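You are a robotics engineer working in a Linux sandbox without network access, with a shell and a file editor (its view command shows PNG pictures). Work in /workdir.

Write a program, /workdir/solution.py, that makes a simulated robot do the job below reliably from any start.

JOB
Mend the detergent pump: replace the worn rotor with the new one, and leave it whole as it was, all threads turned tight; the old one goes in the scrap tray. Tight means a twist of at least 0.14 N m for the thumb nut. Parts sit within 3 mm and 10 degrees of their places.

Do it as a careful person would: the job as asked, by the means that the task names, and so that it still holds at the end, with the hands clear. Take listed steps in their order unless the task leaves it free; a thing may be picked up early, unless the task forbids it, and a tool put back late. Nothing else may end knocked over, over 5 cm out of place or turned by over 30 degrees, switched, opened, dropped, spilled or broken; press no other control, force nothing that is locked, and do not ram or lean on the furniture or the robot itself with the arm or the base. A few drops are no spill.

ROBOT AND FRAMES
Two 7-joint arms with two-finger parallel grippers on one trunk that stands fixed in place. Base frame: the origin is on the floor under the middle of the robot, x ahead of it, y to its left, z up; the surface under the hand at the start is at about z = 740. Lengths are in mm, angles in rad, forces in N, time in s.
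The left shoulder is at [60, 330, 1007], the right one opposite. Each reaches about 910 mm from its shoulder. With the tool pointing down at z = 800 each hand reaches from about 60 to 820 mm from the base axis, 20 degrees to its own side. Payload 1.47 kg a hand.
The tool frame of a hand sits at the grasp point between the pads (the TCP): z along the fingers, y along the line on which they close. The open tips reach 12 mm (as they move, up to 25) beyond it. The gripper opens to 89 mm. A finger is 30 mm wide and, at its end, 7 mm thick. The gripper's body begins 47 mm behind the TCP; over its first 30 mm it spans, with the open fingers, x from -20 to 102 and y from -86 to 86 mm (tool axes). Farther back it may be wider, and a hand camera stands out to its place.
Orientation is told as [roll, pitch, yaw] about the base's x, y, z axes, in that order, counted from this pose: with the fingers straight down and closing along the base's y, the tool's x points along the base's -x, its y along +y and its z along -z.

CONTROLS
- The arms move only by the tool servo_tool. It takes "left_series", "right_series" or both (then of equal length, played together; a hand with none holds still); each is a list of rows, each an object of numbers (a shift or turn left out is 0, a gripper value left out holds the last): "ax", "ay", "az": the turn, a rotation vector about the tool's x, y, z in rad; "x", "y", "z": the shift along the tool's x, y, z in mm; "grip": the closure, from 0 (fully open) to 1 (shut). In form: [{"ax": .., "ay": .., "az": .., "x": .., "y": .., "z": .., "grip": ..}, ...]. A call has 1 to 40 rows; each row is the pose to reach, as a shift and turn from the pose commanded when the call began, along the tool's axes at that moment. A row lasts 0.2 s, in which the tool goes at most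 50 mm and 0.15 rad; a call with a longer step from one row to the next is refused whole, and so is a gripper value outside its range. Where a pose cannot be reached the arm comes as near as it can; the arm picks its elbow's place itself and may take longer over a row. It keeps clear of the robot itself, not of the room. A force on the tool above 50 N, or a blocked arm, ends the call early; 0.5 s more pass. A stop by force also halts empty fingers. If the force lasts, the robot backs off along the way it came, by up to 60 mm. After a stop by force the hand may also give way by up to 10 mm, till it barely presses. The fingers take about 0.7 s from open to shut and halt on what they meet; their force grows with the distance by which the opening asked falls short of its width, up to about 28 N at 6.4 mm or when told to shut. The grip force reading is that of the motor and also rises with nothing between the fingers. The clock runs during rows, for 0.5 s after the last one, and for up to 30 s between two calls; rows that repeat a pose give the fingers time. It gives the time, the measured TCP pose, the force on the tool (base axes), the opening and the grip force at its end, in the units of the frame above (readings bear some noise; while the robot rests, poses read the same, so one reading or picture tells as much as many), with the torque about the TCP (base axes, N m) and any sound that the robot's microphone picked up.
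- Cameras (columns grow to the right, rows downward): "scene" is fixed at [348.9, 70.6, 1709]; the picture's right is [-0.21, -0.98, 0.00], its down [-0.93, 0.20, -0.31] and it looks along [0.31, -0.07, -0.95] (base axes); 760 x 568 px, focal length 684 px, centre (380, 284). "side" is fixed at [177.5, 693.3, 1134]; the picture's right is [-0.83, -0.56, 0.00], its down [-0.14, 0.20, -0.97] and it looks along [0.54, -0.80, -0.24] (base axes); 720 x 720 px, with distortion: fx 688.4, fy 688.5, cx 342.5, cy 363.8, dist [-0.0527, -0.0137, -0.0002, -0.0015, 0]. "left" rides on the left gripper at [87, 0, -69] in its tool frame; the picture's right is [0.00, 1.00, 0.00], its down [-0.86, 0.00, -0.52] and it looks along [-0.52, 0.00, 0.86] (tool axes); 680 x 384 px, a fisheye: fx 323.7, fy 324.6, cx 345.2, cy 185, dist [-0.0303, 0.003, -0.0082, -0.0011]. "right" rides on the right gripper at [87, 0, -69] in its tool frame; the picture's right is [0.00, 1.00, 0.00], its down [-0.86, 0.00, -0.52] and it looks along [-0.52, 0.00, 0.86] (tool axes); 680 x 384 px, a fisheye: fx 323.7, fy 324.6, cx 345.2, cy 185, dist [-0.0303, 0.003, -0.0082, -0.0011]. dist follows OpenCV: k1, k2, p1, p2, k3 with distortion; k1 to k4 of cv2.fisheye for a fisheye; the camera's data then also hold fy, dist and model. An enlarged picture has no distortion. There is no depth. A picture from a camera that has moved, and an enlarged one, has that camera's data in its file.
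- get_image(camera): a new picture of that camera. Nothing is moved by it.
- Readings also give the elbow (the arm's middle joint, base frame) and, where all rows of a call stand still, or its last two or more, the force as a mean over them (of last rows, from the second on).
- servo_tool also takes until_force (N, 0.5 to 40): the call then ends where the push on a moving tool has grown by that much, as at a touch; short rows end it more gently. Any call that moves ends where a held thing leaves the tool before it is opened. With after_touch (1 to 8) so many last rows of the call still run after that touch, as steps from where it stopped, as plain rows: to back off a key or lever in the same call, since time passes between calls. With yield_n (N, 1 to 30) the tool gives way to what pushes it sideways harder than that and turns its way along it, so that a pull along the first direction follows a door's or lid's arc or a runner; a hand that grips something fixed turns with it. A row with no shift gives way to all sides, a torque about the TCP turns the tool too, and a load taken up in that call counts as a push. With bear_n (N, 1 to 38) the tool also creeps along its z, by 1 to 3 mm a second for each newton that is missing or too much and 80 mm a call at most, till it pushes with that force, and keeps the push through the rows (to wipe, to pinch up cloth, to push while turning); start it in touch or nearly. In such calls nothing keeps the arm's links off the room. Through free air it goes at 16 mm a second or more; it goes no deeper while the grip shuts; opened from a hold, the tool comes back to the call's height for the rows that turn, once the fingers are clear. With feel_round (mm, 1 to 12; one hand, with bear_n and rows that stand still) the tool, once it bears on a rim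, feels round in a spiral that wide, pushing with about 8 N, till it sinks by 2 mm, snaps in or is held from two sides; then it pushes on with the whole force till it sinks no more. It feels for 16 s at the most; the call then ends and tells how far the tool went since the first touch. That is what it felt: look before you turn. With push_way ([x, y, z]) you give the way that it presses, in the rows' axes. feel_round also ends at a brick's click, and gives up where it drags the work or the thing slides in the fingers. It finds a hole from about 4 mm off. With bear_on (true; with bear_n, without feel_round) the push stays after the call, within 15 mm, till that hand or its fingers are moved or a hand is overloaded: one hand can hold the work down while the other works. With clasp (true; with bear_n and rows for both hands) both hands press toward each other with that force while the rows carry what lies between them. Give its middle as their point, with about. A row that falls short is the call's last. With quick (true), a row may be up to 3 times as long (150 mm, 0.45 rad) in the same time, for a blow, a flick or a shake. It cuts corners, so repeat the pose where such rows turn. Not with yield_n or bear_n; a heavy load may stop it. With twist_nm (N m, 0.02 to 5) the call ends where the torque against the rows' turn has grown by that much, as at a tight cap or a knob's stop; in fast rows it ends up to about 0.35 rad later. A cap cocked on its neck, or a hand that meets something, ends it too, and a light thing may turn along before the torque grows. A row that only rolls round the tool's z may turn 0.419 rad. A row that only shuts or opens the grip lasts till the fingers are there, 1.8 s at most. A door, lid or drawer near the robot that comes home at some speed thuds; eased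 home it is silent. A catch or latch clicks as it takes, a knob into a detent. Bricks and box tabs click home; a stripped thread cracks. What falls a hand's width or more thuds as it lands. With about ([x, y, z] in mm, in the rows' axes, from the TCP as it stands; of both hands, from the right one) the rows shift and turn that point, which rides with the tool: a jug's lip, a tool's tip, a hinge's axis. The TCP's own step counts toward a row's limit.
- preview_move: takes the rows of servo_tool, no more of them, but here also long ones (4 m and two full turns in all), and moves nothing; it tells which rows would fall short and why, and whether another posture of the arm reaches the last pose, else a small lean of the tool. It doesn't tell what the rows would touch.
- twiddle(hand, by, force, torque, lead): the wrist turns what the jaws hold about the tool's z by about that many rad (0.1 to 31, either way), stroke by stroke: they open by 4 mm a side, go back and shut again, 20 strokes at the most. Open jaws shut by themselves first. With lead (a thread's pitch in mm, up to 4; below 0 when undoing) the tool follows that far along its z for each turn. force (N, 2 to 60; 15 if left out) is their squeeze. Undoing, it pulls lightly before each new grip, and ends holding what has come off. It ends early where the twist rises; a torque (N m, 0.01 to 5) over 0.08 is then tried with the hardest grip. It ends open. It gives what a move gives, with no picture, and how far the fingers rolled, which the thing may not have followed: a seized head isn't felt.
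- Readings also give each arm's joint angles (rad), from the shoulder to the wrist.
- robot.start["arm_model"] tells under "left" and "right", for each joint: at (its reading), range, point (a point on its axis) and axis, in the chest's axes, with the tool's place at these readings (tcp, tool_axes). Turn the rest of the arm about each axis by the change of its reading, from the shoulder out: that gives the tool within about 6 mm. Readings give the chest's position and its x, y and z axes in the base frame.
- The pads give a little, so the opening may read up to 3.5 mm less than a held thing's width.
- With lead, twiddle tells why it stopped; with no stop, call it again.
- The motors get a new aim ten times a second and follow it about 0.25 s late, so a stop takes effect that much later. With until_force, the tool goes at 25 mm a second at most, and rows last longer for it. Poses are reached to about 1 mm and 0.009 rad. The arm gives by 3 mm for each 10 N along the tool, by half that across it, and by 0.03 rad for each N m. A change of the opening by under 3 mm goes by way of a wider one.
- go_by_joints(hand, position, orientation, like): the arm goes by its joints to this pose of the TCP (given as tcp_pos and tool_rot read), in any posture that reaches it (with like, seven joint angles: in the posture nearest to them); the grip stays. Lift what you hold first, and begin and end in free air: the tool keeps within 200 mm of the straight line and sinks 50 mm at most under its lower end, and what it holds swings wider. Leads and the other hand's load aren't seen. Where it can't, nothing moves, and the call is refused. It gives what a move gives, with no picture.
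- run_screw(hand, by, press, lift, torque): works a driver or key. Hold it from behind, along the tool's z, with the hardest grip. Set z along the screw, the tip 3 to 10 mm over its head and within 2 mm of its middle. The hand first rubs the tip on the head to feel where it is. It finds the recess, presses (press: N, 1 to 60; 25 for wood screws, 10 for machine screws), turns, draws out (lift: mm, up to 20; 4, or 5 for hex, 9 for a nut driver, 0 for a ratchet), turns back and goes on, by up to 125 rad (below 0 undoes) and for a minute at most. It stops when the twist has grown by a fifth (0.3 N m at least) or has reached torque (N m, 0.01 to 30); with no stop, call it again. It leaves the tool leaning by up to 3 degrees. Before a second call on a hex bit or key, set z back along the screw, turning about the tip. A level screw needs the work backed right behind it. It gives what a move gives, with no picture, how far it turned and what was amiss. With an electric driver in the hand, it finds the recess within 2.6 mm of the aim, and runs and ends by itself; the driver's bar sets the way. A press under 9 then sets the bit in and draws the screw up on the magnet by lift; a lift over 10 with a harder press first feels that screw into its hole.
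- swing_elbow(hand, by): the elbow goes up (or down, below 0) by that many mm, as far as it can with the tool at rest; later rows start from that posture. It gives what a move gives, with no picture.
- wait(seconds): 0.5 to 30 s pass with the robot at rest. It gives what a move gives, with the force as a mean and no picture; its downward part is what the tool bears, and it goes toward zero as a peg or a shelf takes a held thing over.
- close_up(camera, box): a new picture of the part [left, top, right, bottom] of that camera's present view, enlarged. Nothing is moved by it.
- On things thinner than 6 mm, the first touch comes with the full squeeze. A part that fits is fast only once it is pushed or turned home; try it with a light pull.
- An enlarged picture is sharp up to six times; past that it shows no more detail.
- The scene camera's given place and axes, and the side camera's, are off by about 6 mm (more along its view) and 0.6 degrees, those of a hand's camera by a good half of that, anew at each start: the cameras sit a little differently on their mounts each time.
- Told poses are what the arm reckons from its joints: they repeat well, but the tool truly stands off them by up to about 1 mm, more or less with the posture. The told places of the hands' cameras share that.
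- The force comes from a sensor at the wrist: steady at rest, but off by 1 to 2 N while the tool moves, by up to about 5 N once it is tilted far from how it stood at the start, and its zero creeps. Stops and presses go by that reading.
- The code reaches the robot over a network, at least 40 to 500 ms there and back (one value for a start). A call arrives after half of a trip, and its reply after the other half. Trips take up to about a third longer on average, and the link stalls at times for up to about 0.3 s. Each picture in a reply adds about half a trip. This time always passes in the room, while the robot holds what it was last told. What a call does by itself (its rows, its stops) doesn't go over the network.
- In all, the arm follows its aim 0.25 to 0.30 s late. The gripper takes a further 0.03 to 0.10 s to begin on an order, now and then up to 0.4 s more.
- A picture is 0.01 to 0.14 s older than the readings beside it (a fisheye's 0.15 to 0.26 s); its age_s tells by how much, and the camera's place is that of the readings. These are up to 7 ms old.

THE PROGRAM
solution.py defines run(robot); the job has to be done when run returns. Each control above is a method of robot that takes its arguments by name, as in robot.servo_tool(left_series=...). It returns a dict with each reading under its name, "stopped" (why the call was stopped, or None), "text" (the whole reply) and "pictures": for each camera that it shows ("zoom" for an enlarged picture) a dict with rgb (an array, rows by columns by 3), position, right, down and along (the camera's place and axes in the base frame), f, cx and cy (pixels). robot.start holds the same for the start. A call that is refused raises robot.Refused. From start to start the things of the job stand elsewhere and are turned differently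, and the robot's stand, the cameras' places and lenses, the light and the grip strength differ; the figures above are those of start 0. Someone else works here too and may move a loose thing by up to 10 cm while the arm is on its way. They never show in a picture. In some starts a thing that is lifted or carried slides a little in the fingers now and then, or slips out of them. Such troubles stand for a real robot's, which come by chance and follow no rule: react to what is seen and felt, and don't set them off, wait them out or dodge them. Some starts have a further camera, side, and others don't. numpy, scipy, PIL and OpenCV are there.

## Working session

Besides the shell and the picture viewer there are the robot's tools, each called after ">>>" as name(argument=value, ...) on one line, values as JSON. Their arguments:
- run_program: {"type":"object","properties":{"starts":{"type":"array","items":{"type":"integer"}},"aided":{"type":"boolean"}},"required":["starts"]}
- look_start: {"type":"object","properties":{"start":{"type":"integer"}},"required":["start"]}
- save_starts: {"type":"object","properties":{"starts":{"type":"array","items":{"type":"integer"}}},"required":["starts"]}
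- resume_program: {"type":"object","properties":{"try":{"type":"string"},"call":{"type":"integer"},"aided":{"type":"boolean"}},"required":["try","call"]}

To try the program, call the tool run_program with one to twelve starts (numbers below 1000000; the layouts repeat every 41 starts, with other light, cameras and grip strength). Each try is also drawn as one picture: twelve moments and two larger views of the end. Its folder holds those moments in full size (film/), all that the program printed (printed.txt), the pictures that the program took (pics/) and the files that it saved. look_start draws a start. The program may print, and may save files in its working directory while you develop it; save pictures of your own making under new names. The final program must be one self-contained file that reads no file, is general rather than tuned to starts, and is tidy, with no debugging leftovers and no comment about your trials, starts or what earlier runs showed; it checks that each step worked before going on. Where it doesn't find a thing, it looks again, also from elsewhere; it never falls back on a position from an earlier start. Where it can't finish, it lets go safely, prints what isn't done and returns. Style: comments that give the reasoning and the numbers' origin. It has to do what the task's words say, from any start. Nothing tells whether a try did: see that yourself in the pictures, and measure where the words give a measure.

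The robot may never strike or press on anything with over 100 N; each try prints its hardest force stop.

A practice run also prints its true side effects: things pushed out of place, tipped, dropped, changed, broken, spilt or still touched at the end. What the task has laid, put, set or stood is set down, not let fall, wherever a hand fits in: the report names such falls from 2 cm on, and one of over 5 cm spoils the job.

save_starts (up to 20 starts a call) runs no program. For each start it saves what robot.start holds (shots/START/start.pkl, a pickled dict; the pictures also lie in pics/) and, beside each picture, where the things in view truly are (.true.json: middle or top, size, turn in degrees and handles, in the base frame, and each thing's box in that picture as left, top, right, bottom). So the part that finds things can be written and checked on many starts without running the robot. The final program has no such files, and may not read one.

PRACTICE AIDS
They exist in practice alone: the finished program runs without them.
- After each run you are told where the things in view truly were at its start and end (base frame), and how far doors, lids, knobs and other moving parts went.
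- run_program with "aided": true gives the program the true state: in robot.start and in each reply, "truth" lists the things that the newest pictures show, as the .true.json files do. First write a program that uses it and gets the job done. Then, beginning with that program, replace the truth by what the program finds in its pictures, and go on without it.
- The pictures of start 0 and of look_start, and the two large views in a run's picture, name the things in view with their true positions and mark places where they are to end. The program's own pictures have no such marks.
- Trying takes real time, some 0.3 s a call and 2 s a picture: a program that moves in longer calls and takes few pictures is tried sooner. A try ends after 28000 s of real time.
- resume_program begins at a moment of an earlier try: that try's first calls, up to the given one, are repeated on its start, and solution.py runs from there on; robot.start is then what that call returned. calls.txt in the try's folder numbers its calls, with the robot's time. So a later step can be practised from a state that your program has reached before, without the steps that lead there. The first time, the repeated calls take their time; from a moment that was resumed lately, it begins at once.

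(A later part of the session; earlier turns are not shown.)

```bash
cd /workdir && ls src runs/013_start0 | head -30 && grep -v '   \. ' runs/013_start0/log.txt | cut -c1-190 | head -120
```

```text
runs/013_start0:
calls.txt
film
film.png
log.txt
pics
printed.txt
solution.py
v001.pkl
v002.pkl
v003.pkl
v004.pkl
v005.pkl
v006.pkl
v007.pkl
v008.pkl
v009.pkl
v010.pkl
v011.pkl
v012.pkl
v013.pkl
v014.pkl
v015.pkl
v016.pkl
v017.pkl
v018.pkl
v019.pkl
v020.pkl
v021.pkl
v022.pkl
   0.0 c0 STEP survey []
  14.5 c7   fit v001 circle q0.88 [619.7 111.7 734.9] y89.5 t0.6 moved [ 1.52  0.46 -5.07]
  16.6 c9   fit v002 circle q0.89 [617.7 109.7 734.9] y90.0 t0.5 moved [-0.5   1.42 -5.15]
  18.7 c11   fit v003 circle q0.88 [620.  107.5 734.5] y89.7 t0.5 moved [-1.22 -0.8  -5.49]
  20.8 c13   fit v004 circle q0.87 [621.9 109.9 735. ] y89.9 t0.6 moved [ 0.73 -1.33 -4.98]
  27.5 c16 PUMP [620.  109.9 740. ] y89.8 t0.0 | T [620.0, 110.0] z798.0 y-90.0 t0 mount [ 89.47  -1.52 -73.79] leaflet [893.3  93.8 740. ] y3.4 t0.0
  27.5 c16 STEP find_loose []
  31.4 c19   fit v005 recognise q0.92 [574.5 -32.9 739.3] y140.7 t0.4 moved [ 0.47 -0.57 -0.73]
  31.4 c19 HUNT new rotor [574.5 -32.9 740. ] y140.7 t0.4 | T [572.0, -35.0] z740.0 y-40.0 t0
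  31.4 c21   fit v006 recognise q0.73 [ 659.  -156.   737.8] y175.3 t1.3 moved [-0.96 -1.35 -2.19]
  31.4 c21 HUNT scrap tray [ 659. -156.  740.] y175.3 t1.3 
  31.4 c21 STEP take_off ['thumb nut']
  42.7 c24   fit v007 measure_nut q0.99 [619.9  61.8 802.8] y0.0 t0.0 moved [ 0.06 -0.07  0.84]
  42.7 c24   fit v007 measure_nut q1.00 [619.9  61.8 802.8] y0.0 t0.0 moved [ 0.06 -0.07 -1.15]
  42.7 c24   fit v007 measure_nut q0.99 [619.9  61.8 802.9] y0.0 t0.0 moved [ 0.05 -0.07 -3.14]
  42.7 c24   fit v007 measure_nut q0.37 [619.8  61.9 806.2] y0.0 t0.0 moved [-0.01 -0.01 -1.81]
  42.7 c24 NUT 62.85 | T [620.0, 62.0] z802.0 y-90.0 t0
 116.0 c58   fit v008 check_hold q0.99 [503.8  35.8 759.9] y-90.0 t0.3 moved [-0.04 -0.15  0.06]
 116.0 c58 HOLD thumb nut [  0.3  -0.  -28. ] y-0.0 t0.1 at [503.8  35.8 759.9] y-90.0 t0.3 | T [504.0, 35.0] z759.0 y-94.0 t0
 122.3 c62 STEP take_off ['thumb nut']
 130.6 c65   fit v009 measure_nut q1.00 [620.2 157.9 802.3] y0.0 t0.0 moved [-0.01  0.03  0.26]
 130.6 c65   fit v009 measure_nut q1.00 [620.2 157.9 802.3] y0.0 t0.0 moved [-0.02  0.02 -1.73]
 130.6 c65   fit v009 measure_nut q1.00 [620.2 157.9 802.3] y0.0 t0.0 moved [-0.02  0.02 -3.72]
 130.6 c65   fit v009 measure_nut q0.26 [620.2 157.9 806.7] y0.0 t0.0 moved [-0.01  0.01 -1.35]
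 130.6 c65 NUT 62.26 | T [620.0, 158.0] z802.0 y-90.0 t0
 204.0 c99   fit v010 check_hold q0.97 [519.7 195.8 760. ] y-90.1 t0.3 moved [-0.25  0.14  0.09]
 204.0 c99 HOLD thumb nut [ -0.3  -0.  -27.8] y0.0 t0.1 at [519.7 195.8 760. ] y-90.1 t0.3 | T [520.0, 196.0] z760.0 y-97.0 t0
 210.6 c103 STEP take_off ['cover']
 224.3 c110   fit v011 check_hold q0.90 [423.6 132.3 760.2] y89.7 t0.1 moved [-0.01 -0.42  0.12]
 224.3 c110 HOLD cover [  0.3  -0.  -31.6] y179.7 t0.3 at [423.6 132.3 760.2] y89.7 t0.1 | T [424.0, 133.0] z760.0 y-90.0 t0
 230.9 c114 STEP scrap []
 233.4 c116   fit v012 spot q0.99 [620.  110.2 786.1] y89.9 t0.1 moved [-0.02  0.29  0.09]
 233.4 c116 SPOT worn rotor [620.  110.2 786. ] y89.9 t0.0 | T [620.0, 110.0] z786.0 y-90.0 t0
 245.8 c122   fit v013 spot q0.72 [ 654.1 -159.2  740.3] y174.8 t1.3 moved [ 0.09 -0.18  0.26]
 245.8 c122 SPOT scrap tray [ 654.1 -159.2  740. ] y174.8 t0.0 | T [655.0, -158.0] z740.0 y175.0 t0
 245.8 c123   fit v014 check_hold q0.57 [ 651.  -149.7  788.7] y-38.9 t11.3 moved [-0.12  0.07  0.06]
 245.8 c123   fit v014 check_hold q0.57 [ 655.8 -153.8  792.6] y-38.6 t22.9 moved [ 1.1  -0.93  2.65]
 245.8 c123 HOLD worn rotor [ -7.5   0.1 -35.9] y-179.6 t11.3 at [ 655.8 -153.8  792.6] y-38.6 t22.9 | T [649.0, -148.0] z784.0 y141.0 t11
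 254.8 c128 STEP fit_rotor []
 256.9 c130   fit v015 spot q0.97 [571.6 -34.5 740.1] y140.2 t0.3 moved [ 0.11 -0.64  0.06]
 256.9 c130 SPOT new rotor [571.6 -34.5 740. ] y140.2 t0.0 | T [572.0, -35.0] z740.0 y-40.0 t0
 260.6 c133   fit v016 spot q0.00 [568.6 -32.5 740. ] y140.2 t0.0 moved [0. 0. 0.]
 260.6 c133 PRINT the new rotor is not where it was; trying again
 264.2 c137   fit v017 recognise q0.96 [488.9 -18.4 740.2] y143.2 t0.1 moved [0.46 0.41 0.17]
 264.2 c137 HUNT new rotor [488.9 -18.4 740. ] y143.2 t0.1 | T [490.0, -19.0] z740.0 y-37.0 t0
 267.0 c139   fit v018 spot q0.98 [489.4 -19.2 740.1] y143.2 t0.1 moved [ 0.56 -0.71  0.08]
 267.0 c139 SPOT new rotor [489.4 -19.2 740. ] y143.2 t0.0 | T [490.0, -19.0] z740.0 y-37.0 t0
 270.7 c142   fit v019 spot q0.74 [489.9 -19.7 740.2] y143.0 t0.0 moved [ 0.42 -0.54  0.23]
 270.7 c142 SPOT new rotor [489.9 -19.7 740. ] y143.0 t0.0 | T [490.0, -19.0] z740.0 y-37.0 t0
 275.8 c145   fit v020 check_hold q0.91 [619.8 110.4 809.7] y90.4 t0.2 moved [-0.08  0.09  0.21]
 275.8 c145 HOLD new rotor [ -0.4   0.1 -38.8] y0.1 t0.3 at [619.8 110.4 809.7] y90.4 t0.2 | T [619.0, 110.0] z810.0 y-89.0 t0
 284.5 c149 STEP fit_cover []
 286.9 c151   fit v021 spot q0.97 [424.4 132.9 740.3] y89.8 t0.1 moved [ 0.1  -0.01  0.26]
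 286.9 c151 SPOT cover [424.4 132.9 740. ] y89.8 t0.0 | T [424.0, 133.0] z740.0 y-90.0 t0
 291.1 c154   fit v022 spot q0.79 [424.4 133.  740. ] y89.8 t0.3 moved [0.06 0.05 0.01]
 291.1 c154 SPOT cover [424.4 133.  740. ] y89.8 t0.0 | T [424.0, 133.0] z740.0 y-90.0 t0
 296.2 c157   fit v023 check_hold q0.84 [619.9 109.7 825.5] y89.8 t0.1 moved [ 0.04  0.23 -0.14]
 296.2 c157 HOLD cover [ -0.1  -0.  -32. ] y-0.1 t0.3 at [619.9 109.7 825.5] y89.8 t0.1 | T [620.0, 109.0] z825.0 y-90.0 t0
 305.6 c161 STEP tighten ['thumb nut']
 307.7 c163   fit v024 spot q0.98 [504.6  35.8 740.1] y-90.0 t0.0 moved [ 0.11 -0.17  0.07]
 307.7 c163 SPOT thumb nut [504.6  35.8 740. ] y-90.0 t0.0 | T [504.0, 36.0] z740.0 y-94.0 t0
 311.6 c166   fit v025 spot q0.95 [504.7  35.9 740.2] y-90.0 t0.0 moved [0.17 0.15 0.2 ]
 311.6 c166 SPOT thumb nut [504.7  35.9 740. ] y-90.0 t0.0 | T [504.0, 36.0] z740.0 y-94.0 t0
 315.9 c169   fit v026 check_hold q0.99 [620.1  61.5 826.7] y89.4 t0.2 moved [0.03 0.06 0.16]
 315.9 c169 HOLD thumb nut [  0.1  -0.  -28. ] y0.0 t0.0 at [620.1  61.5 826.7] y89.4 t0.2 | T [620.0, 61.0] z826.0 y-79.0 t1
 330.3 c176   fit v027 measure_nut q0.96 [620.2  61.9 808.1] y0.0 t0.0 moved [0.32 0.04 6.12]
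 330.3 c176   fit v027 measure_nut q0.99 [620.2  61.9 808.2] y0.0 t0.0 moved [0.35 0.06 4.18]
 330.3 c176   fit v027 measure_nut q0.99 [620.2  61.9 808.2] y0.0 t0.0 moved [0.35 0.06 2.19]
 330.3 c176   fit v027 measure_nut q0.99 [620.2  61.9 808.2] y0.0 t0.0 moved [0.35 0.07 0.19]
 330.3 c176 NUT 68.18 | T [620.0, 62.0] z808.0 y-78.0 t0
 407.7 c208 TWIST -0.023 w 20.4 j7 -1.923
 412.2 c212 TWIST 0.087 w 20.4 j7 -2.054
 416.7 c216 TWIST 0.093 w 20.4 j7 -2.187
 421.3 c220 TWIST 0.120 w 20.4 j7 -2.32
 425.9 c224 TWIST 0.143 w 21.2 j7 -2.452
 430.4 c228 TWIST 0.103 w 21.6 j7 -2.601
 434.9 c232 TWIST 0.023 w 22.0 j7 -2.738
 445.4 c239 TWIST -0.053 w 22.0 j7 2.466
 450.7 c243 TWIST -0.020 w 21.6 j7 2.316
 456.0 c247 TWIST -0.073 w 20.8 j7 2.171
 465.4 c254 TWIST 0.143 w 20.8 j7 2.773
 470.6 c258 TWIST 0.113 w 21.6 j7 2.623
 475.3 c262 TWIST 0.080 w 22.0 j7 2.477
 479.8 c266 TWIST 0.070 w 21.6 j7 2.335
 484.5 c270 TWIST -0.050 w 20.8 j7 2.176
 493.2 c277 TWIST 0.190 w 20.8 j7 2.8
 497.8 c281 TWIST 0.140 w 21.6 j7 2.662
 503.0 c285 TWIST 0.063 w 22.0 j7 2.52
 507.6 c289 TWIST 0.050 w 21.6 j7 2.37
 512.1 c293 TWIST -0.007 w 21.2 j7 2.222
 520.9 c300 TWIST 0.157 w 20.8 j7 2.779
 526.2 c304 TWIST 0.143 w 21.6 j7 2.63
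 530.7 c308 TWIST 0.080 w 22.0 j7 2.485
 535.2 c312 TWIST -0.003 w 21.6 j7 2.337
 543.9 c319 TWIST 0.123 w 20.4 j7 2.782
 549.2 c323 TWIST 0.153 w 21.2 j7 2.634
 553.8 c327 TWIST 0.067 w 22.0 j7 2.487
 558.2 c331 TWIST 0.023 w 22.0 j7 2.339
 567.1 c338 TWIST 0.100 w 20.4 j7 2.773
 572.4 c342 TWIST 0.143 w 21.2 j7 2.628
 576.9 c346 TWIST 0.103 w 22.0 j7 2.484
 581.4 c350 TWIST -0.003 w 22.0 j7 2.335
 590.1 c357 TWIST 0.060 w 20.4 j7 2.782
 595.5 c361 TWIST 0.167 w 21.2 j7 2.63
 600.0 c365 TWIST 0.117 w 22.0 j7 2.487
 604.5 c369 TWIST 0.057 w 22.0 j7 2.34
 609.0 c373 TWIST -0.003 w 21.2 j7 2.19
 609.0 c373 PRINT the nut doesn't get tight; trying again
 614.7 c377   fit v028 measure_nut q0.98 [620.   61.9 801.9] y0.0 t0.0 moved [ 0.13  0.03 -0.06]
 614.7 c377   fit v028 measure_nut q0.98 [620.   61.9 802. ] y0.0 t0.0 moved [ 0.13  0.04 -2.05]
 614.7 c377   fit v028 measure_nut q0.98 [620.   61.9 802. ] y0.0 t0.0 moved [ 0.12  0.04 -4.04]
 614.7 c377   fit v028 measure_nut q0.32 [620.   61.9 804.2] y0.0 t0.0 moved [ 0.12  0.05 -3.81]
 614.7 c377 NUT 61.94 | T [620.0, 62.0] z802.0 y-126.0 t0
 625.9 c385 TWIST 0.163 w 20.4 j7 2.765
 630.5 c389 TWIST 0.157 w 21.2 j7 2.62
 635.0 c393 TWIST 0.090 w 22.0 j7 2.468
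 639.5 c397 TWIST 0.053 w 22.0 j7 2.321
 645.5 c401 TWIST -0.083 w 21.2 j7 2.178
 654.5 c408 TWIST 0.083 w 20.4 j7 2.77
 659.3 c412 TWIST 0.177 w 21.2 j7 2.621
```

```bash
cd /workdir; ls; ls runs; wc -l src/*.py; cat src/00_head.py src/10_geometry.py src/20_shapes.py
```

```text
__pycache__
dev
out
pics
runs
shots
solution.py
src
start0
002_start0
003_start0
004_start0
005_start0
006_start0
006_start6
007_start0
008_start0
009_start0
010_start0
011_start10
011_start11
011_start12
011_start13
011_start2
011_start3
011_start4
011_start5
011_start6
011_start7
011_start8
011_start9
012_start0
013_start0
    9 src/00_head.py
  100 src/10_geometry.py
  137 src/20_shapes.py
  133 src/30_fit.py
   39 src/35_colour.py
  205 src/40_hand.py
   46 src/50_parts.py
  356 src/60_bench.py
  288 src/70_job.py
 1313 total
"""Mend the detergent pump."""
import cv2
import numpy as np
from scipy import ndimage
from scipy.optimize import least_squares
from scipy.spatial import ConvexHull
from scipy.spatial.transform import Rotation

PI = np.pi


# ---------------------------------------------------------------- poses and pictures

def pose(xyz=(0, 0, 0), yaw=0.0, lean=(0, 0)):
    """A 4 x 4 pose: turned by yaw about z, then leant by a level rotation vector."""
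    result = np.eye(4)
    result[:3, :3] = (Rotation.from_rotvec([*lean, 0]) * Rotation.from_rotvec([0, 0, yaw])).as_matrix()
    result[:3, 3] = xyz
    return result


def nudge(six):
    """The pose of a shift and a rotation vector."""
    result = pose(six[:3])
    result[:3, :3] = Rotation.from_rotvec(six[3:6]).as_matrix()
    return result


def inverse(frame):
    return np.linalg.inv(frame)


def carry(frame, points):
    return np.asarray(points, float) @ frame[:3, :3].T + frame[:3, 3]


def wrap(angle, period=2 * PI):
    return (angle + period / 2) % period - period / 2


def yaw_of(frame):
    return np.arctan2(frame[1, 0], frame[0, 0])


def tilt_of(frame):
    return np.arccos(np.clip(frame[2, 2], -1, 1))


def gap(a, b):
    """The level distance between two points."""
    return float(np.hypot(a[0] - b[0], a[1] - b[1]))


def unit(vectors):
    return vectors / np.maximum(np.linalg.norm(vectors, axis=-1, keepdims=True), 1e-9)


def sample(image, pixels):
    """Bilinear values at an array of pixel places; NaN outside the picture."""
    at = (pixels - 0.5).astype(np.float32).reshape(len(pixels), -1, 2)
    values = cv2.remap(image, at, None, cv2.INTER_LINEAR, borderValue=(np.nan,) * 3)
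    return values.reshape(pixels.shape[:-1] + image.shape[2:])


def told_camera(picture):
    camera = pose(picture["position"])
    axes = np.array([picture["right"], picture["down"], picture["along"]], float).T
    camera[:3, :3] = Rotation.from_matrix(axes).as_matrix()
    return camera


def project(lens, camera, points):
    """Where points show in a picture. Enlarged pictures and the scene camera have no distortion."""
    seen = carry(inverse(camera), points)
    across, depth = seen[..., :2], seen[..., 2:]
    if lens.get("model") == "fisheye":
        radius = np.maximum(np.linalg.norm(across, axis=-1, keepdims=True), 1e-9)
        angle = np.arctan2(radius, depth)
        bent = angle * np.polyval([*lens["dist"][::-1], 1], angle ** 2)
        flat = across / radius * np.where(angle < 1.3, bent, 100)
    else:
        flat = across / np.maximum(depth, 1e-3)
    return flat * [lens["f"], lens.get("fy", lens["f"])] + [lens["cx"], lens["cy"]]


def enlarge(robot, name, lens, camera, point, half):
    """An enlarged picture of about half millimetres each way round a point."""
    size = np.array(lens["rgb"].shape[1::-1])
    reach = min(lens["f"] * half / np.linalg.norm(point - camera[:3, 3]), size[1] / 2)
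    middle = np.clip(project(lens, camera, point), reach, size - reach)
    box = [int(v) for v in np.r_[middle - reach, middle + reach]]
    return robot.close_up(camera=name, box=box)["pictures"]["zoom"]


class View:
    """A picture with the pose of its camera, and the solids that are known to stand in it."""

    def __init__(self, picture, camera, hiders=()):
        self.lens, self.camera, self.hiders = picture, camera, hiders
        # In logarithms a colour step is the same in light and shade and under any colour cast.
        # The 12 grey levels keep the grain of black things from growing into edges.
        self.log = np.log(cv2.GaussianBlur(picture["rgb"].astype(np.float32), (0, 0), 0.8) + 12)

    def pixels(self, points):
        return project(self.lens, self.camera, points)

    def scale(self, point):
        """Pixels to the millimetre at that point."""
        return self.lens["f"] / np.linalg.norm(point - self.camera[:3, 3])


# ---------------------------------------------------------------- shapes

# A tint weighs the logarithms of red, green and blue so that the thing's usual edge counts about 1.
DARK = np.array([-1.0, -1.0, -1.0]) / 0.9
GREEN = np.array([-0.6, 1.0, -0.4]) / 0.25
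RED = np.array([1.0, -0.6, -0.4]) / 0.3
WARM = np.array([1.0, 0.0, -1.0]) / 0.2
CLEAR = np.array([-1.3, -0.3, 0.9]) / 0.09      # the cover makes the table a little darker and bluer


class Solid:
    """A convex body. Without a tint it has no edges of its own and only stands in the way.

    Windows hide nothing; those that share one tint show only where they overlap, as the two ends
    of a hole do. With either, an edge counts whichever side of it has more of the tint.
    """

    def __init__(self, corners, tint=None, window=False, either=False):
        self.corners, self.tint, self.window, self.either = np.array(corners, float), tint, window, either
        self.planes = np.unique(ConvexHull(self.corners).equations.round(5), axis=0)

    def entry(self, starts, ways, margin=0.0):
        """How far along their ways some rays enter the body, grown by margin; inf where they miss."""
        normals, offsets = self.planes[:, :3], self.planes[:, 3] - margin
        rate = ways @ normals.T
        rate = np.where(abs(rate) < 1e-9, 1e-9, rate)
        crossing = -(starts @ normals.T + offsets) / rate
        enters = np.where(rate < 0, crossing, 0).max(-1)
        leaves = np.where(rate > 0, crossing, np.inf).min(-1)
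        return np.where(enters < leaves, enters, np.inf)


def lathe(profile, x=0.0, y=0.0):
    """The corners of a round body with these (radius, height) pairs."""
    turn = np.arange(32) * PI / 16
    return np.vstack([np.c_[x + r * np.cos(turn), y + r * np.sin(turn), np.full(32, z)] for r, z in profile])


def drum(radius, bottom, top, x=0.0, bevel=0.0):
    ends = [(radius - bevel, bottom), (radius - bevel, top)]
    return lathe(ends + ([(radius, bottom + bevel), (radius, top - bevel)] if bevel else []), x)


def disc(radius, height, x=0.0):
    return drum(radius, height, height + 0.02, x)


def block(xs, ys, zs, round_by=0.0):
    """The corners of a box, its edges rounded by that radius."""
    signs = np.stack(np.meshgrid(*[[-1, 1]] * 3), -1).reshape(-1, 1, 3)
    ways = unit(np.stack(np.meshgrid(*[[0.0, 1.0]] * 3), -1).reshape(-1, 3)[1:])
    limits = np.array([xs, ys, zs], float)
    corners = limits.mean(1) + signs * (np.ptp(limits, axis=1) / 2 - round_by + round_by * ways)
    return np.unique(corners.reshape(-1, 3), axis=0)


def slab(half_x, half_y, height):
    return Solid(block((-half_x, half_x), (-half_y, half_y), (0, height)))


def lattice(solids, spacing):
    """Points that fill the boxes round these solids."""
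    points = []
    for solid in solids:
        limits = zip(solid.corners.min(0), solid.corners.max(0))
        marks = [np.linspace(low, high, int((high - low) / spacing) + 2) for low, high in limits]
        points.append(np.stack(np.meshgrid(*marks), -1).reshape(-1, 3))
    return np.vstack(points)


# The sizes below were measured in enlarged pictures. Each thing's origin is under its middle.
# The pump's x runs through its studs, and these heights count from the table.
STUDS = (-48.0, 48.0)
STUD_TOP, SHAFT_TOP = 76.0, 60.0
ROTOR_SEAT, COVER_SEAT, NUT_SEAT = 46.0, 58.0, 62.0
NUT_FREE = 68.4          # where a nut rests on its stud before the thread takes it
KNOB_TOP = 80.0
PITCH = 1.0              # M6
TRAY_INSIDE, TRAY_FLOOR = (57.0, 47.0), 4.0


def nut_body(x=0.0, z=0.0):
    return Solid(lathe([(10.9, z + 5.9), (11.4, z + 6.9), (11.4, z + 15), (10.9, z + 16)], x), DARK)


def rotor_shape(tint):
    """The hub and the cross arm, with a grey pin and a roller at each end."""
    shape = [Solid(drum(7.9, 0, 25.2, bevel=0.5), tint),
             Solid(block((-20.9, 20.9), (-4.9, 4.9), (9.5, 12.3), 1.0), tint)]
    for x in (-16.5, 16.5):
        shape += [Solid(drum(1.8, 12.3, 12.7, x), -tint), Solid(drum(7, 0.5, 9.5, x))]
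    return shape


def cover_shape(either):
    """The clear plate, its knob and its two holes."""
    shape = [Solid(block((-60.2, 60.2), (-36.1, 36.1), (0.1, 3.8), 0.3), CLEAR.copy(), True, either),
             Solid(lathe([(15.1, 4), (15.1, 19.8), (14.5, 20.8)]), CLEAR.copy(), True, either)]
    for x in STUDS:
        hole = -CLEAR
        shape += [Solid(disc(3.85, z, x), hole, True, either) for z in (0, 4)]
    return shape


NUT = [nut_body(), Solid(drum(6, 0, 7), DARK), Solid(disc(3.4, 16.05), DARK.copy(), True)]
# The cream tube shows through the housing's rim. The body's glossy sides give no steady edge.
TUBE = [Solid(disc(28.1, 58), WARM, True), Solid(disc(28.2, 56.4), WARM, True)]
PUMP = TUBE + [nut_body(x, NUT_SEAT) for x in STUDS]
# Body, feet, head and hoses (on both sides, as the shape above looks the same half a turn on).
PUMP_BULK = [slab(62, 42, 46), slab(84, 12, 10), slab(60, 37, KNOB_TOP), slab(22, 76, 58)]
TRAY = [Solid(block((-60, 60), (-50, 50), (0, 28), 3), RED)]
TRAY_BULK = [slab(60, 50, TRAY_FLOOR)] + [
    Solid(block(xs, ys, (0, 28))) for side in (-1, 1)
    for xs, ys in ((sorted([57 * side, 60 * side]), (-50, 50)), ((-60, 60), sorted([47 * side, 50 * side])))]
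# The leaflet is an A3 sheet that leans back along its x; its origin is at its lower edge.
SHEET = np.array([[x, y, z] for y in (-210, 210) for x, z in ((0, 0), (134, 265))], float)
LEAFLET = [Solid(np.vstack([SHEET, SHEET + [1, 0, 0]]), DARK * 4, either=True)]
LEAFLET_BULK = [Solid(np.vstack([SHEET, [[195, -210, 0], [195, 210, 0]]]))]


def finger_reach(opening):
    """How far the tips reach beyond the TCP; measured by touching the table at these openings."""
    return float(np.interp(opening, [0, 16, 22, 40, 62, 88.8], [24.7, 25.6, 25.3, 24.4, 21.3, 12.5]))


def fingers(opening):
    """The fingers in the tool's frame: on each side a thin tip, a thicker shank and the links."""
    tip, half = finger_reach(opening), opening / 2 - 0.3
    pieces = [(15, 7.5, tip, tip - 17), (15, 13, tip - 17, tip - 60), (18, 45, tip - 42, tip - 75)]
    return [Solid(block((-wide, wide), sorted([side * half, side * (half + thick)]), (back, front)))
            for side in (-1, 1) for wide, thick, front, back in pieces]


# The gripper's body as the task gives it, and the camera that stands out of it.
PALM = [Solid(block((-20, 45), (-86, 86), (-77, -47))), Solid(block((45, 112), (-30, 30), (-95, -47)))]
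```

```bash
cd /workdir; cat src/30_fit.py src/35_colour.py src/40_hand.py
```

```text
# ---------------------------------------------------------------- fitting shapes to pictures

def outline(shape, eye, hiders, spacing):
    """The edges of a shape seen from eye, all in the shape's own frame.

    Gives points on the edges, points a little farther along them (the solid lies to the left),
    their tints, and whether either sign counts. hiders are (solid, pose) pairs in the way.
    """
    found = []
    for solid in shape:
        if solid.tint is None:
            continue
        rays = solid.corners - eye
        ahead = unit(rays.mean(0))
        side = unit(np.cross(ahead, [0.3, 0.9, 0.1]))
        flat = rays @ np.array([side, np.cross(ahead, side)]).T / (rays @ ahead)[:, None]
        rim = solid.corners[ConvexHull(flat).vertices]
        rim = np.vstack([rim, rim[:1]])
        run = np.r_[0, np.cumsum(np.linalg.norm(np.diff(rim, axis=0), axis=1))]
        marks = np.arange(0.3, run[-1] - 0.3, np.clip(spacing, spacing * run[-1] / 200, run[-1] / 12))
        here, onward = (np.stack([np.interp(marks + on, run, rim[:, i]) for i in range(3)], 1) for on in (0, 0.2))
        keep = np.ones(len(here), bool)
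        for other in shape:
            alike = other.tint is solid.tint
            if other is solid or (other.window and not alike):
                continue
            entry = other.entry(eye, here - eye)
            # Against its own colour an edge doesn't show, be the other solid before or behind it.
            keep &= np.isfinite(entry) == other.window if alike else entry > 0.999
        for other, where in hiders:
            back = inverse(where)
            keep &= np.isinf(other.entry(carry(back, eye), (here - eye) @ back[:3, :3].T))
        count = keep.sum()
        found.append((here[keep], onward[keep], np.tile(solid.tint, (count, 1)), np.full(count, solid.either)))
    return [np.concatenate(column) for column in zip(*found)]


class Edges:
    """A shape's expected edges in one view."""

    def __init__(self, view, shape, where, spacing=1.0):
        back = inverse(where)
        hiders = [(solid, back @ place) for solid, place in view.hiders]
        self.view = view
        points, onward, tints, either = outline(shape, carry(back, view.camera[:3, 3]), hiders, spacing)
        pixels = view.pixels(carry(where, points))
        inside = ((pixels > 3) & (pixels < np.array(view.log.shape[1::-1]) - 3)).all(1)
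        along = unit(view.pixels(carry(where, onward)) - pixels)[inside]
        self.points, self.pixels, self.tints, self.either = (a[inside] for a in (points, pixels, tints, either))
        self.outward = np.stack([along[:, 1], -along[:, 0]], 1)
        self.scale = view.scale(where[:3, 3])

    def contrast(self, pixels, half):
        """How much more of its tint lies just inside each point than just outside; 1 is a full edge."""
        step = (half * self.outward).reshape(len(pixels), *[1] * (pixels.ndim - 2), 2)
        change = sample(self.view.log, pixels - step) - sample(self.view.log, pixels + step)
        contrast = np.nan_to_num(np.einsum("n...c,nc->n...", change, self.tints))
        contrast[self.either] = abs(contrast[self.either])
        return contrast

    def match(self, reach):
        """Seeks each point's edge within reach (mm) along its normal; keeps the clear ones."""
        steps = np.arange(-np.ceil(reach * self.scale) - 2, np.ceil(reach * self.scale) + 2.1, 0.5)
        line = self.pixels[:, None] + steps[:, None] * self.outward[:, None]
        contrast = self.contrast(line, 1.5)
        peak = np.zeros_like(contrast, bool)
        peak[:, 1:-1] = (contrast[:, 1:-1] >= contrast[:, :-2]) & (contrast[:, 1:-1] > contrast[:, 2:])
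        nearness = np.exp(-(steps / steps[-1]) ** 2)
        best = np.argmax(np.where(peak, np.minimum(contrast, 1 + 0.2 * contrast) * nearness, 0), 1)
        rows = np.arange(len(best))
        self.clear = peak[rows, best] & (contrast[rows, best] > 0.25)
        best = np.clip(best, 1, len(steps) - 2)
        before, top, after = (contrast[rows, best + i] for i in (-1, 0, 1))
        offset = steps[best] + 0.25 * (after - before) / np.maximum(2 * top - before - after, 1e-6)
        self.found = self.pixels + offset[:, None] * self.outward
        self.weight = np.sqrt(np.clip(top, 0, 1)) * self.clear

    def misfit(self, where):
        """How far (mm) outside the shape's edges the found ones lie."""
        pixels = self.view.pixels(carry(where, self.points))
        return np.where(self.clear, ((self.found - pixels) * self.outward).sum(1) / self.scale, 0)


def search(view, shape, poses, span, step):
    """Slides each of the poses over a level square of that half-width; the best pose and its score."""
    marks = np.arange(-span, span + step / 2, step)
    shifts = np.stack(np.meshgrid(marks, marks, [0]), -1).reshape(-1, 3)
    best, best_score = poses[0], 0.0
    for where in poses:
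        edges = Edges(view, shape, where, spacing=2.0)
        if len(edges.points) < 10:
            continue
        pixels = view.pixels(carry(where, edges.points)[:, None] + shifts)
        scores = np.clip(edges.contrast(pixels, max(1.5, 0.7 * step * edges.scale)), -0.5, 1).mean(0)
        if scores.max() > best_score:
            best, best_score = pose(shifts[scores.argmax()]) @ where, scores.max()
    return best, best_score


def fit(view, shape, guess, spread, reach=1.5, pivot=None):
    """Fits a shape to the edges in a view; its pose, and the share of its outline that met an edge.

    spread tells how far it may be from the guess: three shifts and three turns, in the axes of
    pivot (a pose), or else in its own.
    """
    pivot = guess if pivot is None else pivot
    from_pivot = inverse(pivot) @ guess
    # A seventh unknown swells the outline evenly: blur does that, and it must not pass for nearness.
    spread = np.r_[spread, 0.1]

    def placed(unknowns):
        return pivot @ nudge(unknowns * spread) @ from_pivot

    def misfit(unknowns):
        return edges.misfit(placed(unknowns)) - unknowns[6] * spread[6]

    def residuals(unknowns):
        # Cauchy's loss, so that a point that took a shadow or a glint for its edge pulls little.
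        off = misfit(unknowns) * edges.weight
        return np.r_[np.sign(off) * width * np.sqrt(np.log1p((off / width) ** 2)) / 0.25, unknowns]

    unknowns = np.zeros(7)
    for share in (1, 0.6, 0.35, 0.25):
        edges = Edges(view, shape, placed(unknowns))
        if len(edges.points) < 10:
            return guess, 0.0
        edges.match(max(reach * share, 0.4))
        width = max(0.4 * reach * share, 0.12, 0.5 / edges.scale)
        unknowns = least_squares(residuals, unknowns + 1e-3, method="lm", max_nfev=100).x
    met = edges.clear & (abs(misfit(unknowns)) < max(0.3, 1 / edges.scale))
    return placed(unknowns), float(met.mean())


# ---------------------------------------------------------------- colour maps

MAP = np.stack(np.meshgrid(np.arange(200, 1100, 2.0), np.arange(-700, 700, 2.0), [0], indexing="ij"), -1)[:, :, 0]


class Colours:
    """A view laid flat on a level plane (2 mm cells), its colours told against the table's."""

    def __init__(self, view, level):
        log = sample(view.log, view.pixels(MAP + [0, 0, level]))
        # Most of what lies 350 to 850 mm ahead of the robot is bare table.
        ahead = log[75:325, 100:600].reshape(-1, 3)
        log = np.nan_to_num(log - np.nanmedian(ahead, axis=0), nan=9.0)
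        red, green, blue = np.moveaxis(log, -1, 0)
        light, warmth, leaf = log.mean(-1), red - blue, green - 0.6 * red - 0.4 * blue
        ruby = red - 0.6 * green - 0.4 * blue
        # Each limit is about half of what the thing shows; the floor's tiles stay under 0.55 red.
        self.masks = {
            "red": ruby > 0.6,
            "green": leaf > 0.22,
            "blue": (warmth < -0.18) & (leaf < 0.2) & (light < -0.15),
            "brown": (warmth > 0.3) & (green - blue > 0.17),
            "black": (light < -0.65) & (abs(warmth) < 0.25) & (leaf < 0.15),
            "bare": (abs(light) < 0.5) & (abs(warmth) < 0.15) & (abs(leaf) < 0.1),
        }

    def blobs(self, colour, least, most=np.inf, bridge=2):
        """The patches of a colour with an area (mm2) between these limits, each as its points."""
        mask = ndimage.binary_opening(self.masks[colour])
        labels, count = ndimage.label(ndimage.binary_dilation(mask, iterations=bridge))
        areas = 4 * np.bincount(labels[mask], minlength=count + 1)
        return [MAP[mask & (labels == i)] for i in np.flatnonzero((areas > least) & (areas < most))]


def turned(place, period, step, rests=(np.eye(4),)):
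    """Poses at one place, in steps of yaw over a shape's period."""
    return [pose(place, yaw) @ rest for rest in rests for yaw in np.arange(0, max(period, step), step)]


# ---------------------------------------------------------------- the hands

DOWN = np.diag([-1.0, 1.0, -1.0, 1.0])      # the tool's axes with the fingers straight down
FULLY_OPEN = 88.8
WRIST_STOP = 2.8                             # the last joint ends at 3.05 rad either way


class Mishap(Exception):
    """A step went wrong in a way that a fresh look and another try may mend."""


class Stuck(Exception):
    """The job can't be finished."""


class Hand:
    """One arm with its gripper and camera.

    A stance is the tool's place, its yaw counted from the line from the shoulder, and its lean.
    The wrist can't turn through that line, so a way between two stances never winds it up.
    """

    def __init__(self, robot, side):
        self.robot, self.side, self.sign = robot, side, 1 if side == "left" else -1
        self.shoulder = np.array(robot.start["chest position"]) + [60, 330 * self.sign, 0]
        self.read(robot.start)
        self.aim = self.tool                 # the commanded pose, from which rows count
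        self.lens = robot.start["pictures"][side]
        self.mount = inverse(self.tool) @ told_camera(self.lens)
        self.calibrated = self.parked = False
        self.load = self.held = None         # the part in the fingers, and its pose in the tool's frame

    def read(self, reply):
        self.tool = pose(reply[self.side + "_tcp_pos"])
        self.tool[:3, :3] = Rotation.from_euler("xyz", reply[self.side + "_tool_rot"]).as_matrix()
        self.tool = self.tool @ DOWN
        self.opening = reply[self.side + "_gripper_width"]
        self.force, self.moment = (np.array(reply[self.side + key]) for key in ("_force", "_moment"))
        self.wrist = reply[self.side + "_joint angles"][6]

    def heading(self, point):
        return np.arctan2(point[1] - self.shoulder[1], point[0] - self.shoulder[0])

    def stance(self, tool):
        axis = np.cross([0, 0, -1.0], tool[:3, 2])
        lean = (unit(axis) * np.arctan2(np.linalg.norm(axis), -tool[2, 2]))[:2]
        yaw = yaw_of(inverse(pose(lean=lean)) @ tool @ DOWN)
        return np.r_[tool[:3, 3], (yaw - self.heading(tool[:3, 3])) % (2 * PI), lean]

    def tool_at(self, stance):
        return pose(stance[:3], self.heading(stance) + stance[3], stance[4:]) @ DOWN

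    def reaches(self, tool):
        """Whether the arm gets there with a little to spare, by the lengths in its model.

        The wrist's middle lies 247 mm behind the TCP and 76 mm to the side, and at most 649 mm from
        the shoulder.
        """
        back = tool[:3, 3] - 247 * tool[:3, 2] - self.shoulder
        along = back @ tool[:3, 2]
        stretch = np.hypot(along, np.linalg.norm(back - along * tool[:3, 2]) - 76)
        return 170 < stretch < 638 and abs(self.stance(tool)[3] - PI) < 2.55

    def send(self, rows, **options):
        """One call of servo_tool; tells why it stopped early, if it did."""
        rows = [{key: float(value) for key, value in row.items()} for row in rows]
        reply = self.robot.servo_tool(**{self.side + "_series": rows}, **options)
        self.read(reply)
        self.parked = False
        last = [rows[-1].get(key, 0) for key in ("x", "y", "z", "ax", "ay", "az")]
        self.aim = self.aim @ nudge(last)
        off = inverse(self.aim) @ self.tool
        off = np.r_[off[:3, 3], Rotation.from_matrix(off[:3, :3]).as_rotvec()]
        stopped = reply["stopped"]
        if not stopped and "bear_n" not in options and (np.linalg.norm(off[:3]) > 6 or np.linalg.norm(off[3:]) > 0.1):
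            stopped = "the arm fell short"
        # After a stop the commanded pose is about the measured one. Else the reading, which scatters
        # by half a millimetre, only trims what is believed.
        self.aim = self.tool if stopped or "bear_n" in options else self.aim @ nudge(0.3 * off)
        if self.load and self.opening < self.load.width - 6:
            lost, self.load = self.load, None
            lost.where, lost.seen = self.tool @ self.held, False
            raise Mishap(f"the {lost.name} slipped out of the fingers")
        return stopped

    def through(self, tools, opening=None, **options):
        """Takes the tool through these poses, a row for each, up to the first stop."""
        while tools:
            rows = []
            for tool in tools[:40]:
                step = inverse(self.aim) @ tool
                turn = Rotation.from_matrix(step[:3, :3]).as_rotvec()
                if np.linalg.norm(turn) > 2.9:
                    break
                rows.append(dict(zip(("x", "y", "z", "ax", "ay", "az"), np.r_[step[:3, 3], turn])))
                if opening is not None:
                    rows[-1]["grip"] = 1 - opening / FULLY_OPEN
            tools = tools[len(rows):]
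            stopped = self.send(rows, **options)
            if stopped:
                return stopped
        return None

    def follow(self, stances, opening=None):
        """Goes along a line of stances, easing in and out, and comes to rest for a sharp picture."""
        tools = [self.tool_at(stance) for stance in stances]
        pace = 24 if self.load else 40
        efforts = [0.0]
        for before, after in zip(tools, tools[1:]):
            step = inverse(before) @ after
            turn = Rotation.from_matrix(step[:3, :3]).magnitude()
            efforts.append(efforts[-1] + max(np.linalg.norm(step[:3, 3]) / pace, turn / 0.13, 1e-6))
        speeds = np.ones(int(efforts[-1]) + 3)
        speeds[[0, -1]] = 0.4
        marks = np.cumsum(speeds) / speeds.sum() * efforts[-1]
        rows = np.stack([np.interp(marks, efforts, column) for column in np.transpose(stances)], 1)
        stopped = self.through([self.tool_at(row) for row in [*rows, rows[-1]]], opening)
        if stopped:
            raise Mishap(f"the {self.side} arm was stopped: {stopped}")

    def line(self, tool, count=30):
        """Stances on the straight way to that pose."""
        start = self.stance(self.aim)
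        # The wrist itself tells on which side of the shoulder's line the tool is wound.
        start[3] = PI + self.sign * self.wrist + wrap(start[3] - PI - self.sign * self.wrist)
        return np.linspace(start, self.stance(tool), count)

    def move(self, tool, opening=None):
        self.follow(self.line(tool), opening)

    def rise(self, by, opening=None):
        self.follow(self.line(self.aim, 2)[0] + np.outer([0, 1], [0, 0, by, 0, 0, 0]), opening)

    def feel(self, shift, force, step=1.0):
        """Shifts (base axes) in short rows till the push grows by force; whether it touched.

        The arm stops 0.25 s late, so each millimetre of a row adds about 4 N to the touch.
        """
        count = int(np.ceil(np.linalg.norm(shift) / step))
        tools = [pose(np.array(shift) * (i + 1) / count) @ self.aim for i in range(count)]
        return bool(self.through(tools, until_force=force))

    def roll(self, by, first=(), last=(), **options):
        """Turns about the tool's z at the fastest pace allowed; above 0 is clockwise from above."""
        count = int(abs(by) / 0.415) + 1
        rows = [{"az": by * (i + 1) / count} for i in range(count)]
        return self.send([*first, *rows, *[{"az": by, **row} for row in last]], **options)

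    def grip(self, opening):
        self.send([{"grip": 1 - opening / FULLY_OPEN}])

    def look(self, point=None, half=None, past_load=False):
        """A view from the hand's camera: the whole, or enlarged round a point."""
        camera = self.tool @ self.mount
        if point is None:
            picture = self.robot.get_image(camera=self.side)["pictures"][self.side]
        else:
            picture = enlarge(self.robot, self.side, self.lens, camera, point, half)
        hiders = [(solid, self.tool) for solid in fingers(self.opening) + PALM[:1]]
        if past_load and self.load:
            hiders += [(solid, self.tool @ self.held) for solid in self.load.bulk]
        return View(picture, camera, hiders)

    def calibrate(self, sights, size, level):
        """Finds the camera's true mount from one upright thing, seen at several yaws.

        sights are (view, fitted pose) pairs of a thing of about that size which stands on that level.
        The told mount is off by some 3.5 mm and 0.006 rad, which makes the thing seem to circle as
        the wrist turns. Gives the thing's true pose.
        """
        marks = np.array([[40, 0, 60], [-40, 0, 60], [0, 25, 60], [0, -25, 60]]) * size / 60
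        first = sights[0][1]
        spread = np.array([30, 30, 0.1, 4, 4, 4, 0.006, 0.006, 0.006])

        def unpack(unknowns):
            values = unknowns * spread
            return pose([*(first[:2, 3] + values[:2]), level], yaw_of(first) + values[2]), nudge(values[3:])

        def residuals(unknowns):
            where, error = unpack(unknowns)
            off = [(project(view.lens, view.camera @ error, carry(where, marks)) - view.pixels(carry(seen, marks)))
                   / view.scale(where[:3, 3]) for view, seen in sights]
            return np.r_[np.ravel(off) / 0.3, unknowns]

        result = least_squares(residuals, np.zeros(9), loss="soft_l1")
        if 0.3 * np.median(abs(result.fun[:-9])) > 0.5:
            raise Mishap(f"the views of the {self.side} camera don't agree")
        where, error = unpack(result.x)
        self.mount, self.calibrated = self.mount @ error, True
        return where


class Overhead:
    """The fixed scene camera."""

    def __init__(self, robot):
        self.robot, self.lens = robot, robot.start["pictures"]["scene"]
        self.camera = told_camera(self.lens)

    def look(self, point=None, half=None):
        if point is None:
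            return View(self.robot.get_image(camera="scene")["pictures"]["scene"], self.camera)
        return View(enlarge(self.robot, "scene", self.lens, self.camera, point, half), self.camera)
```

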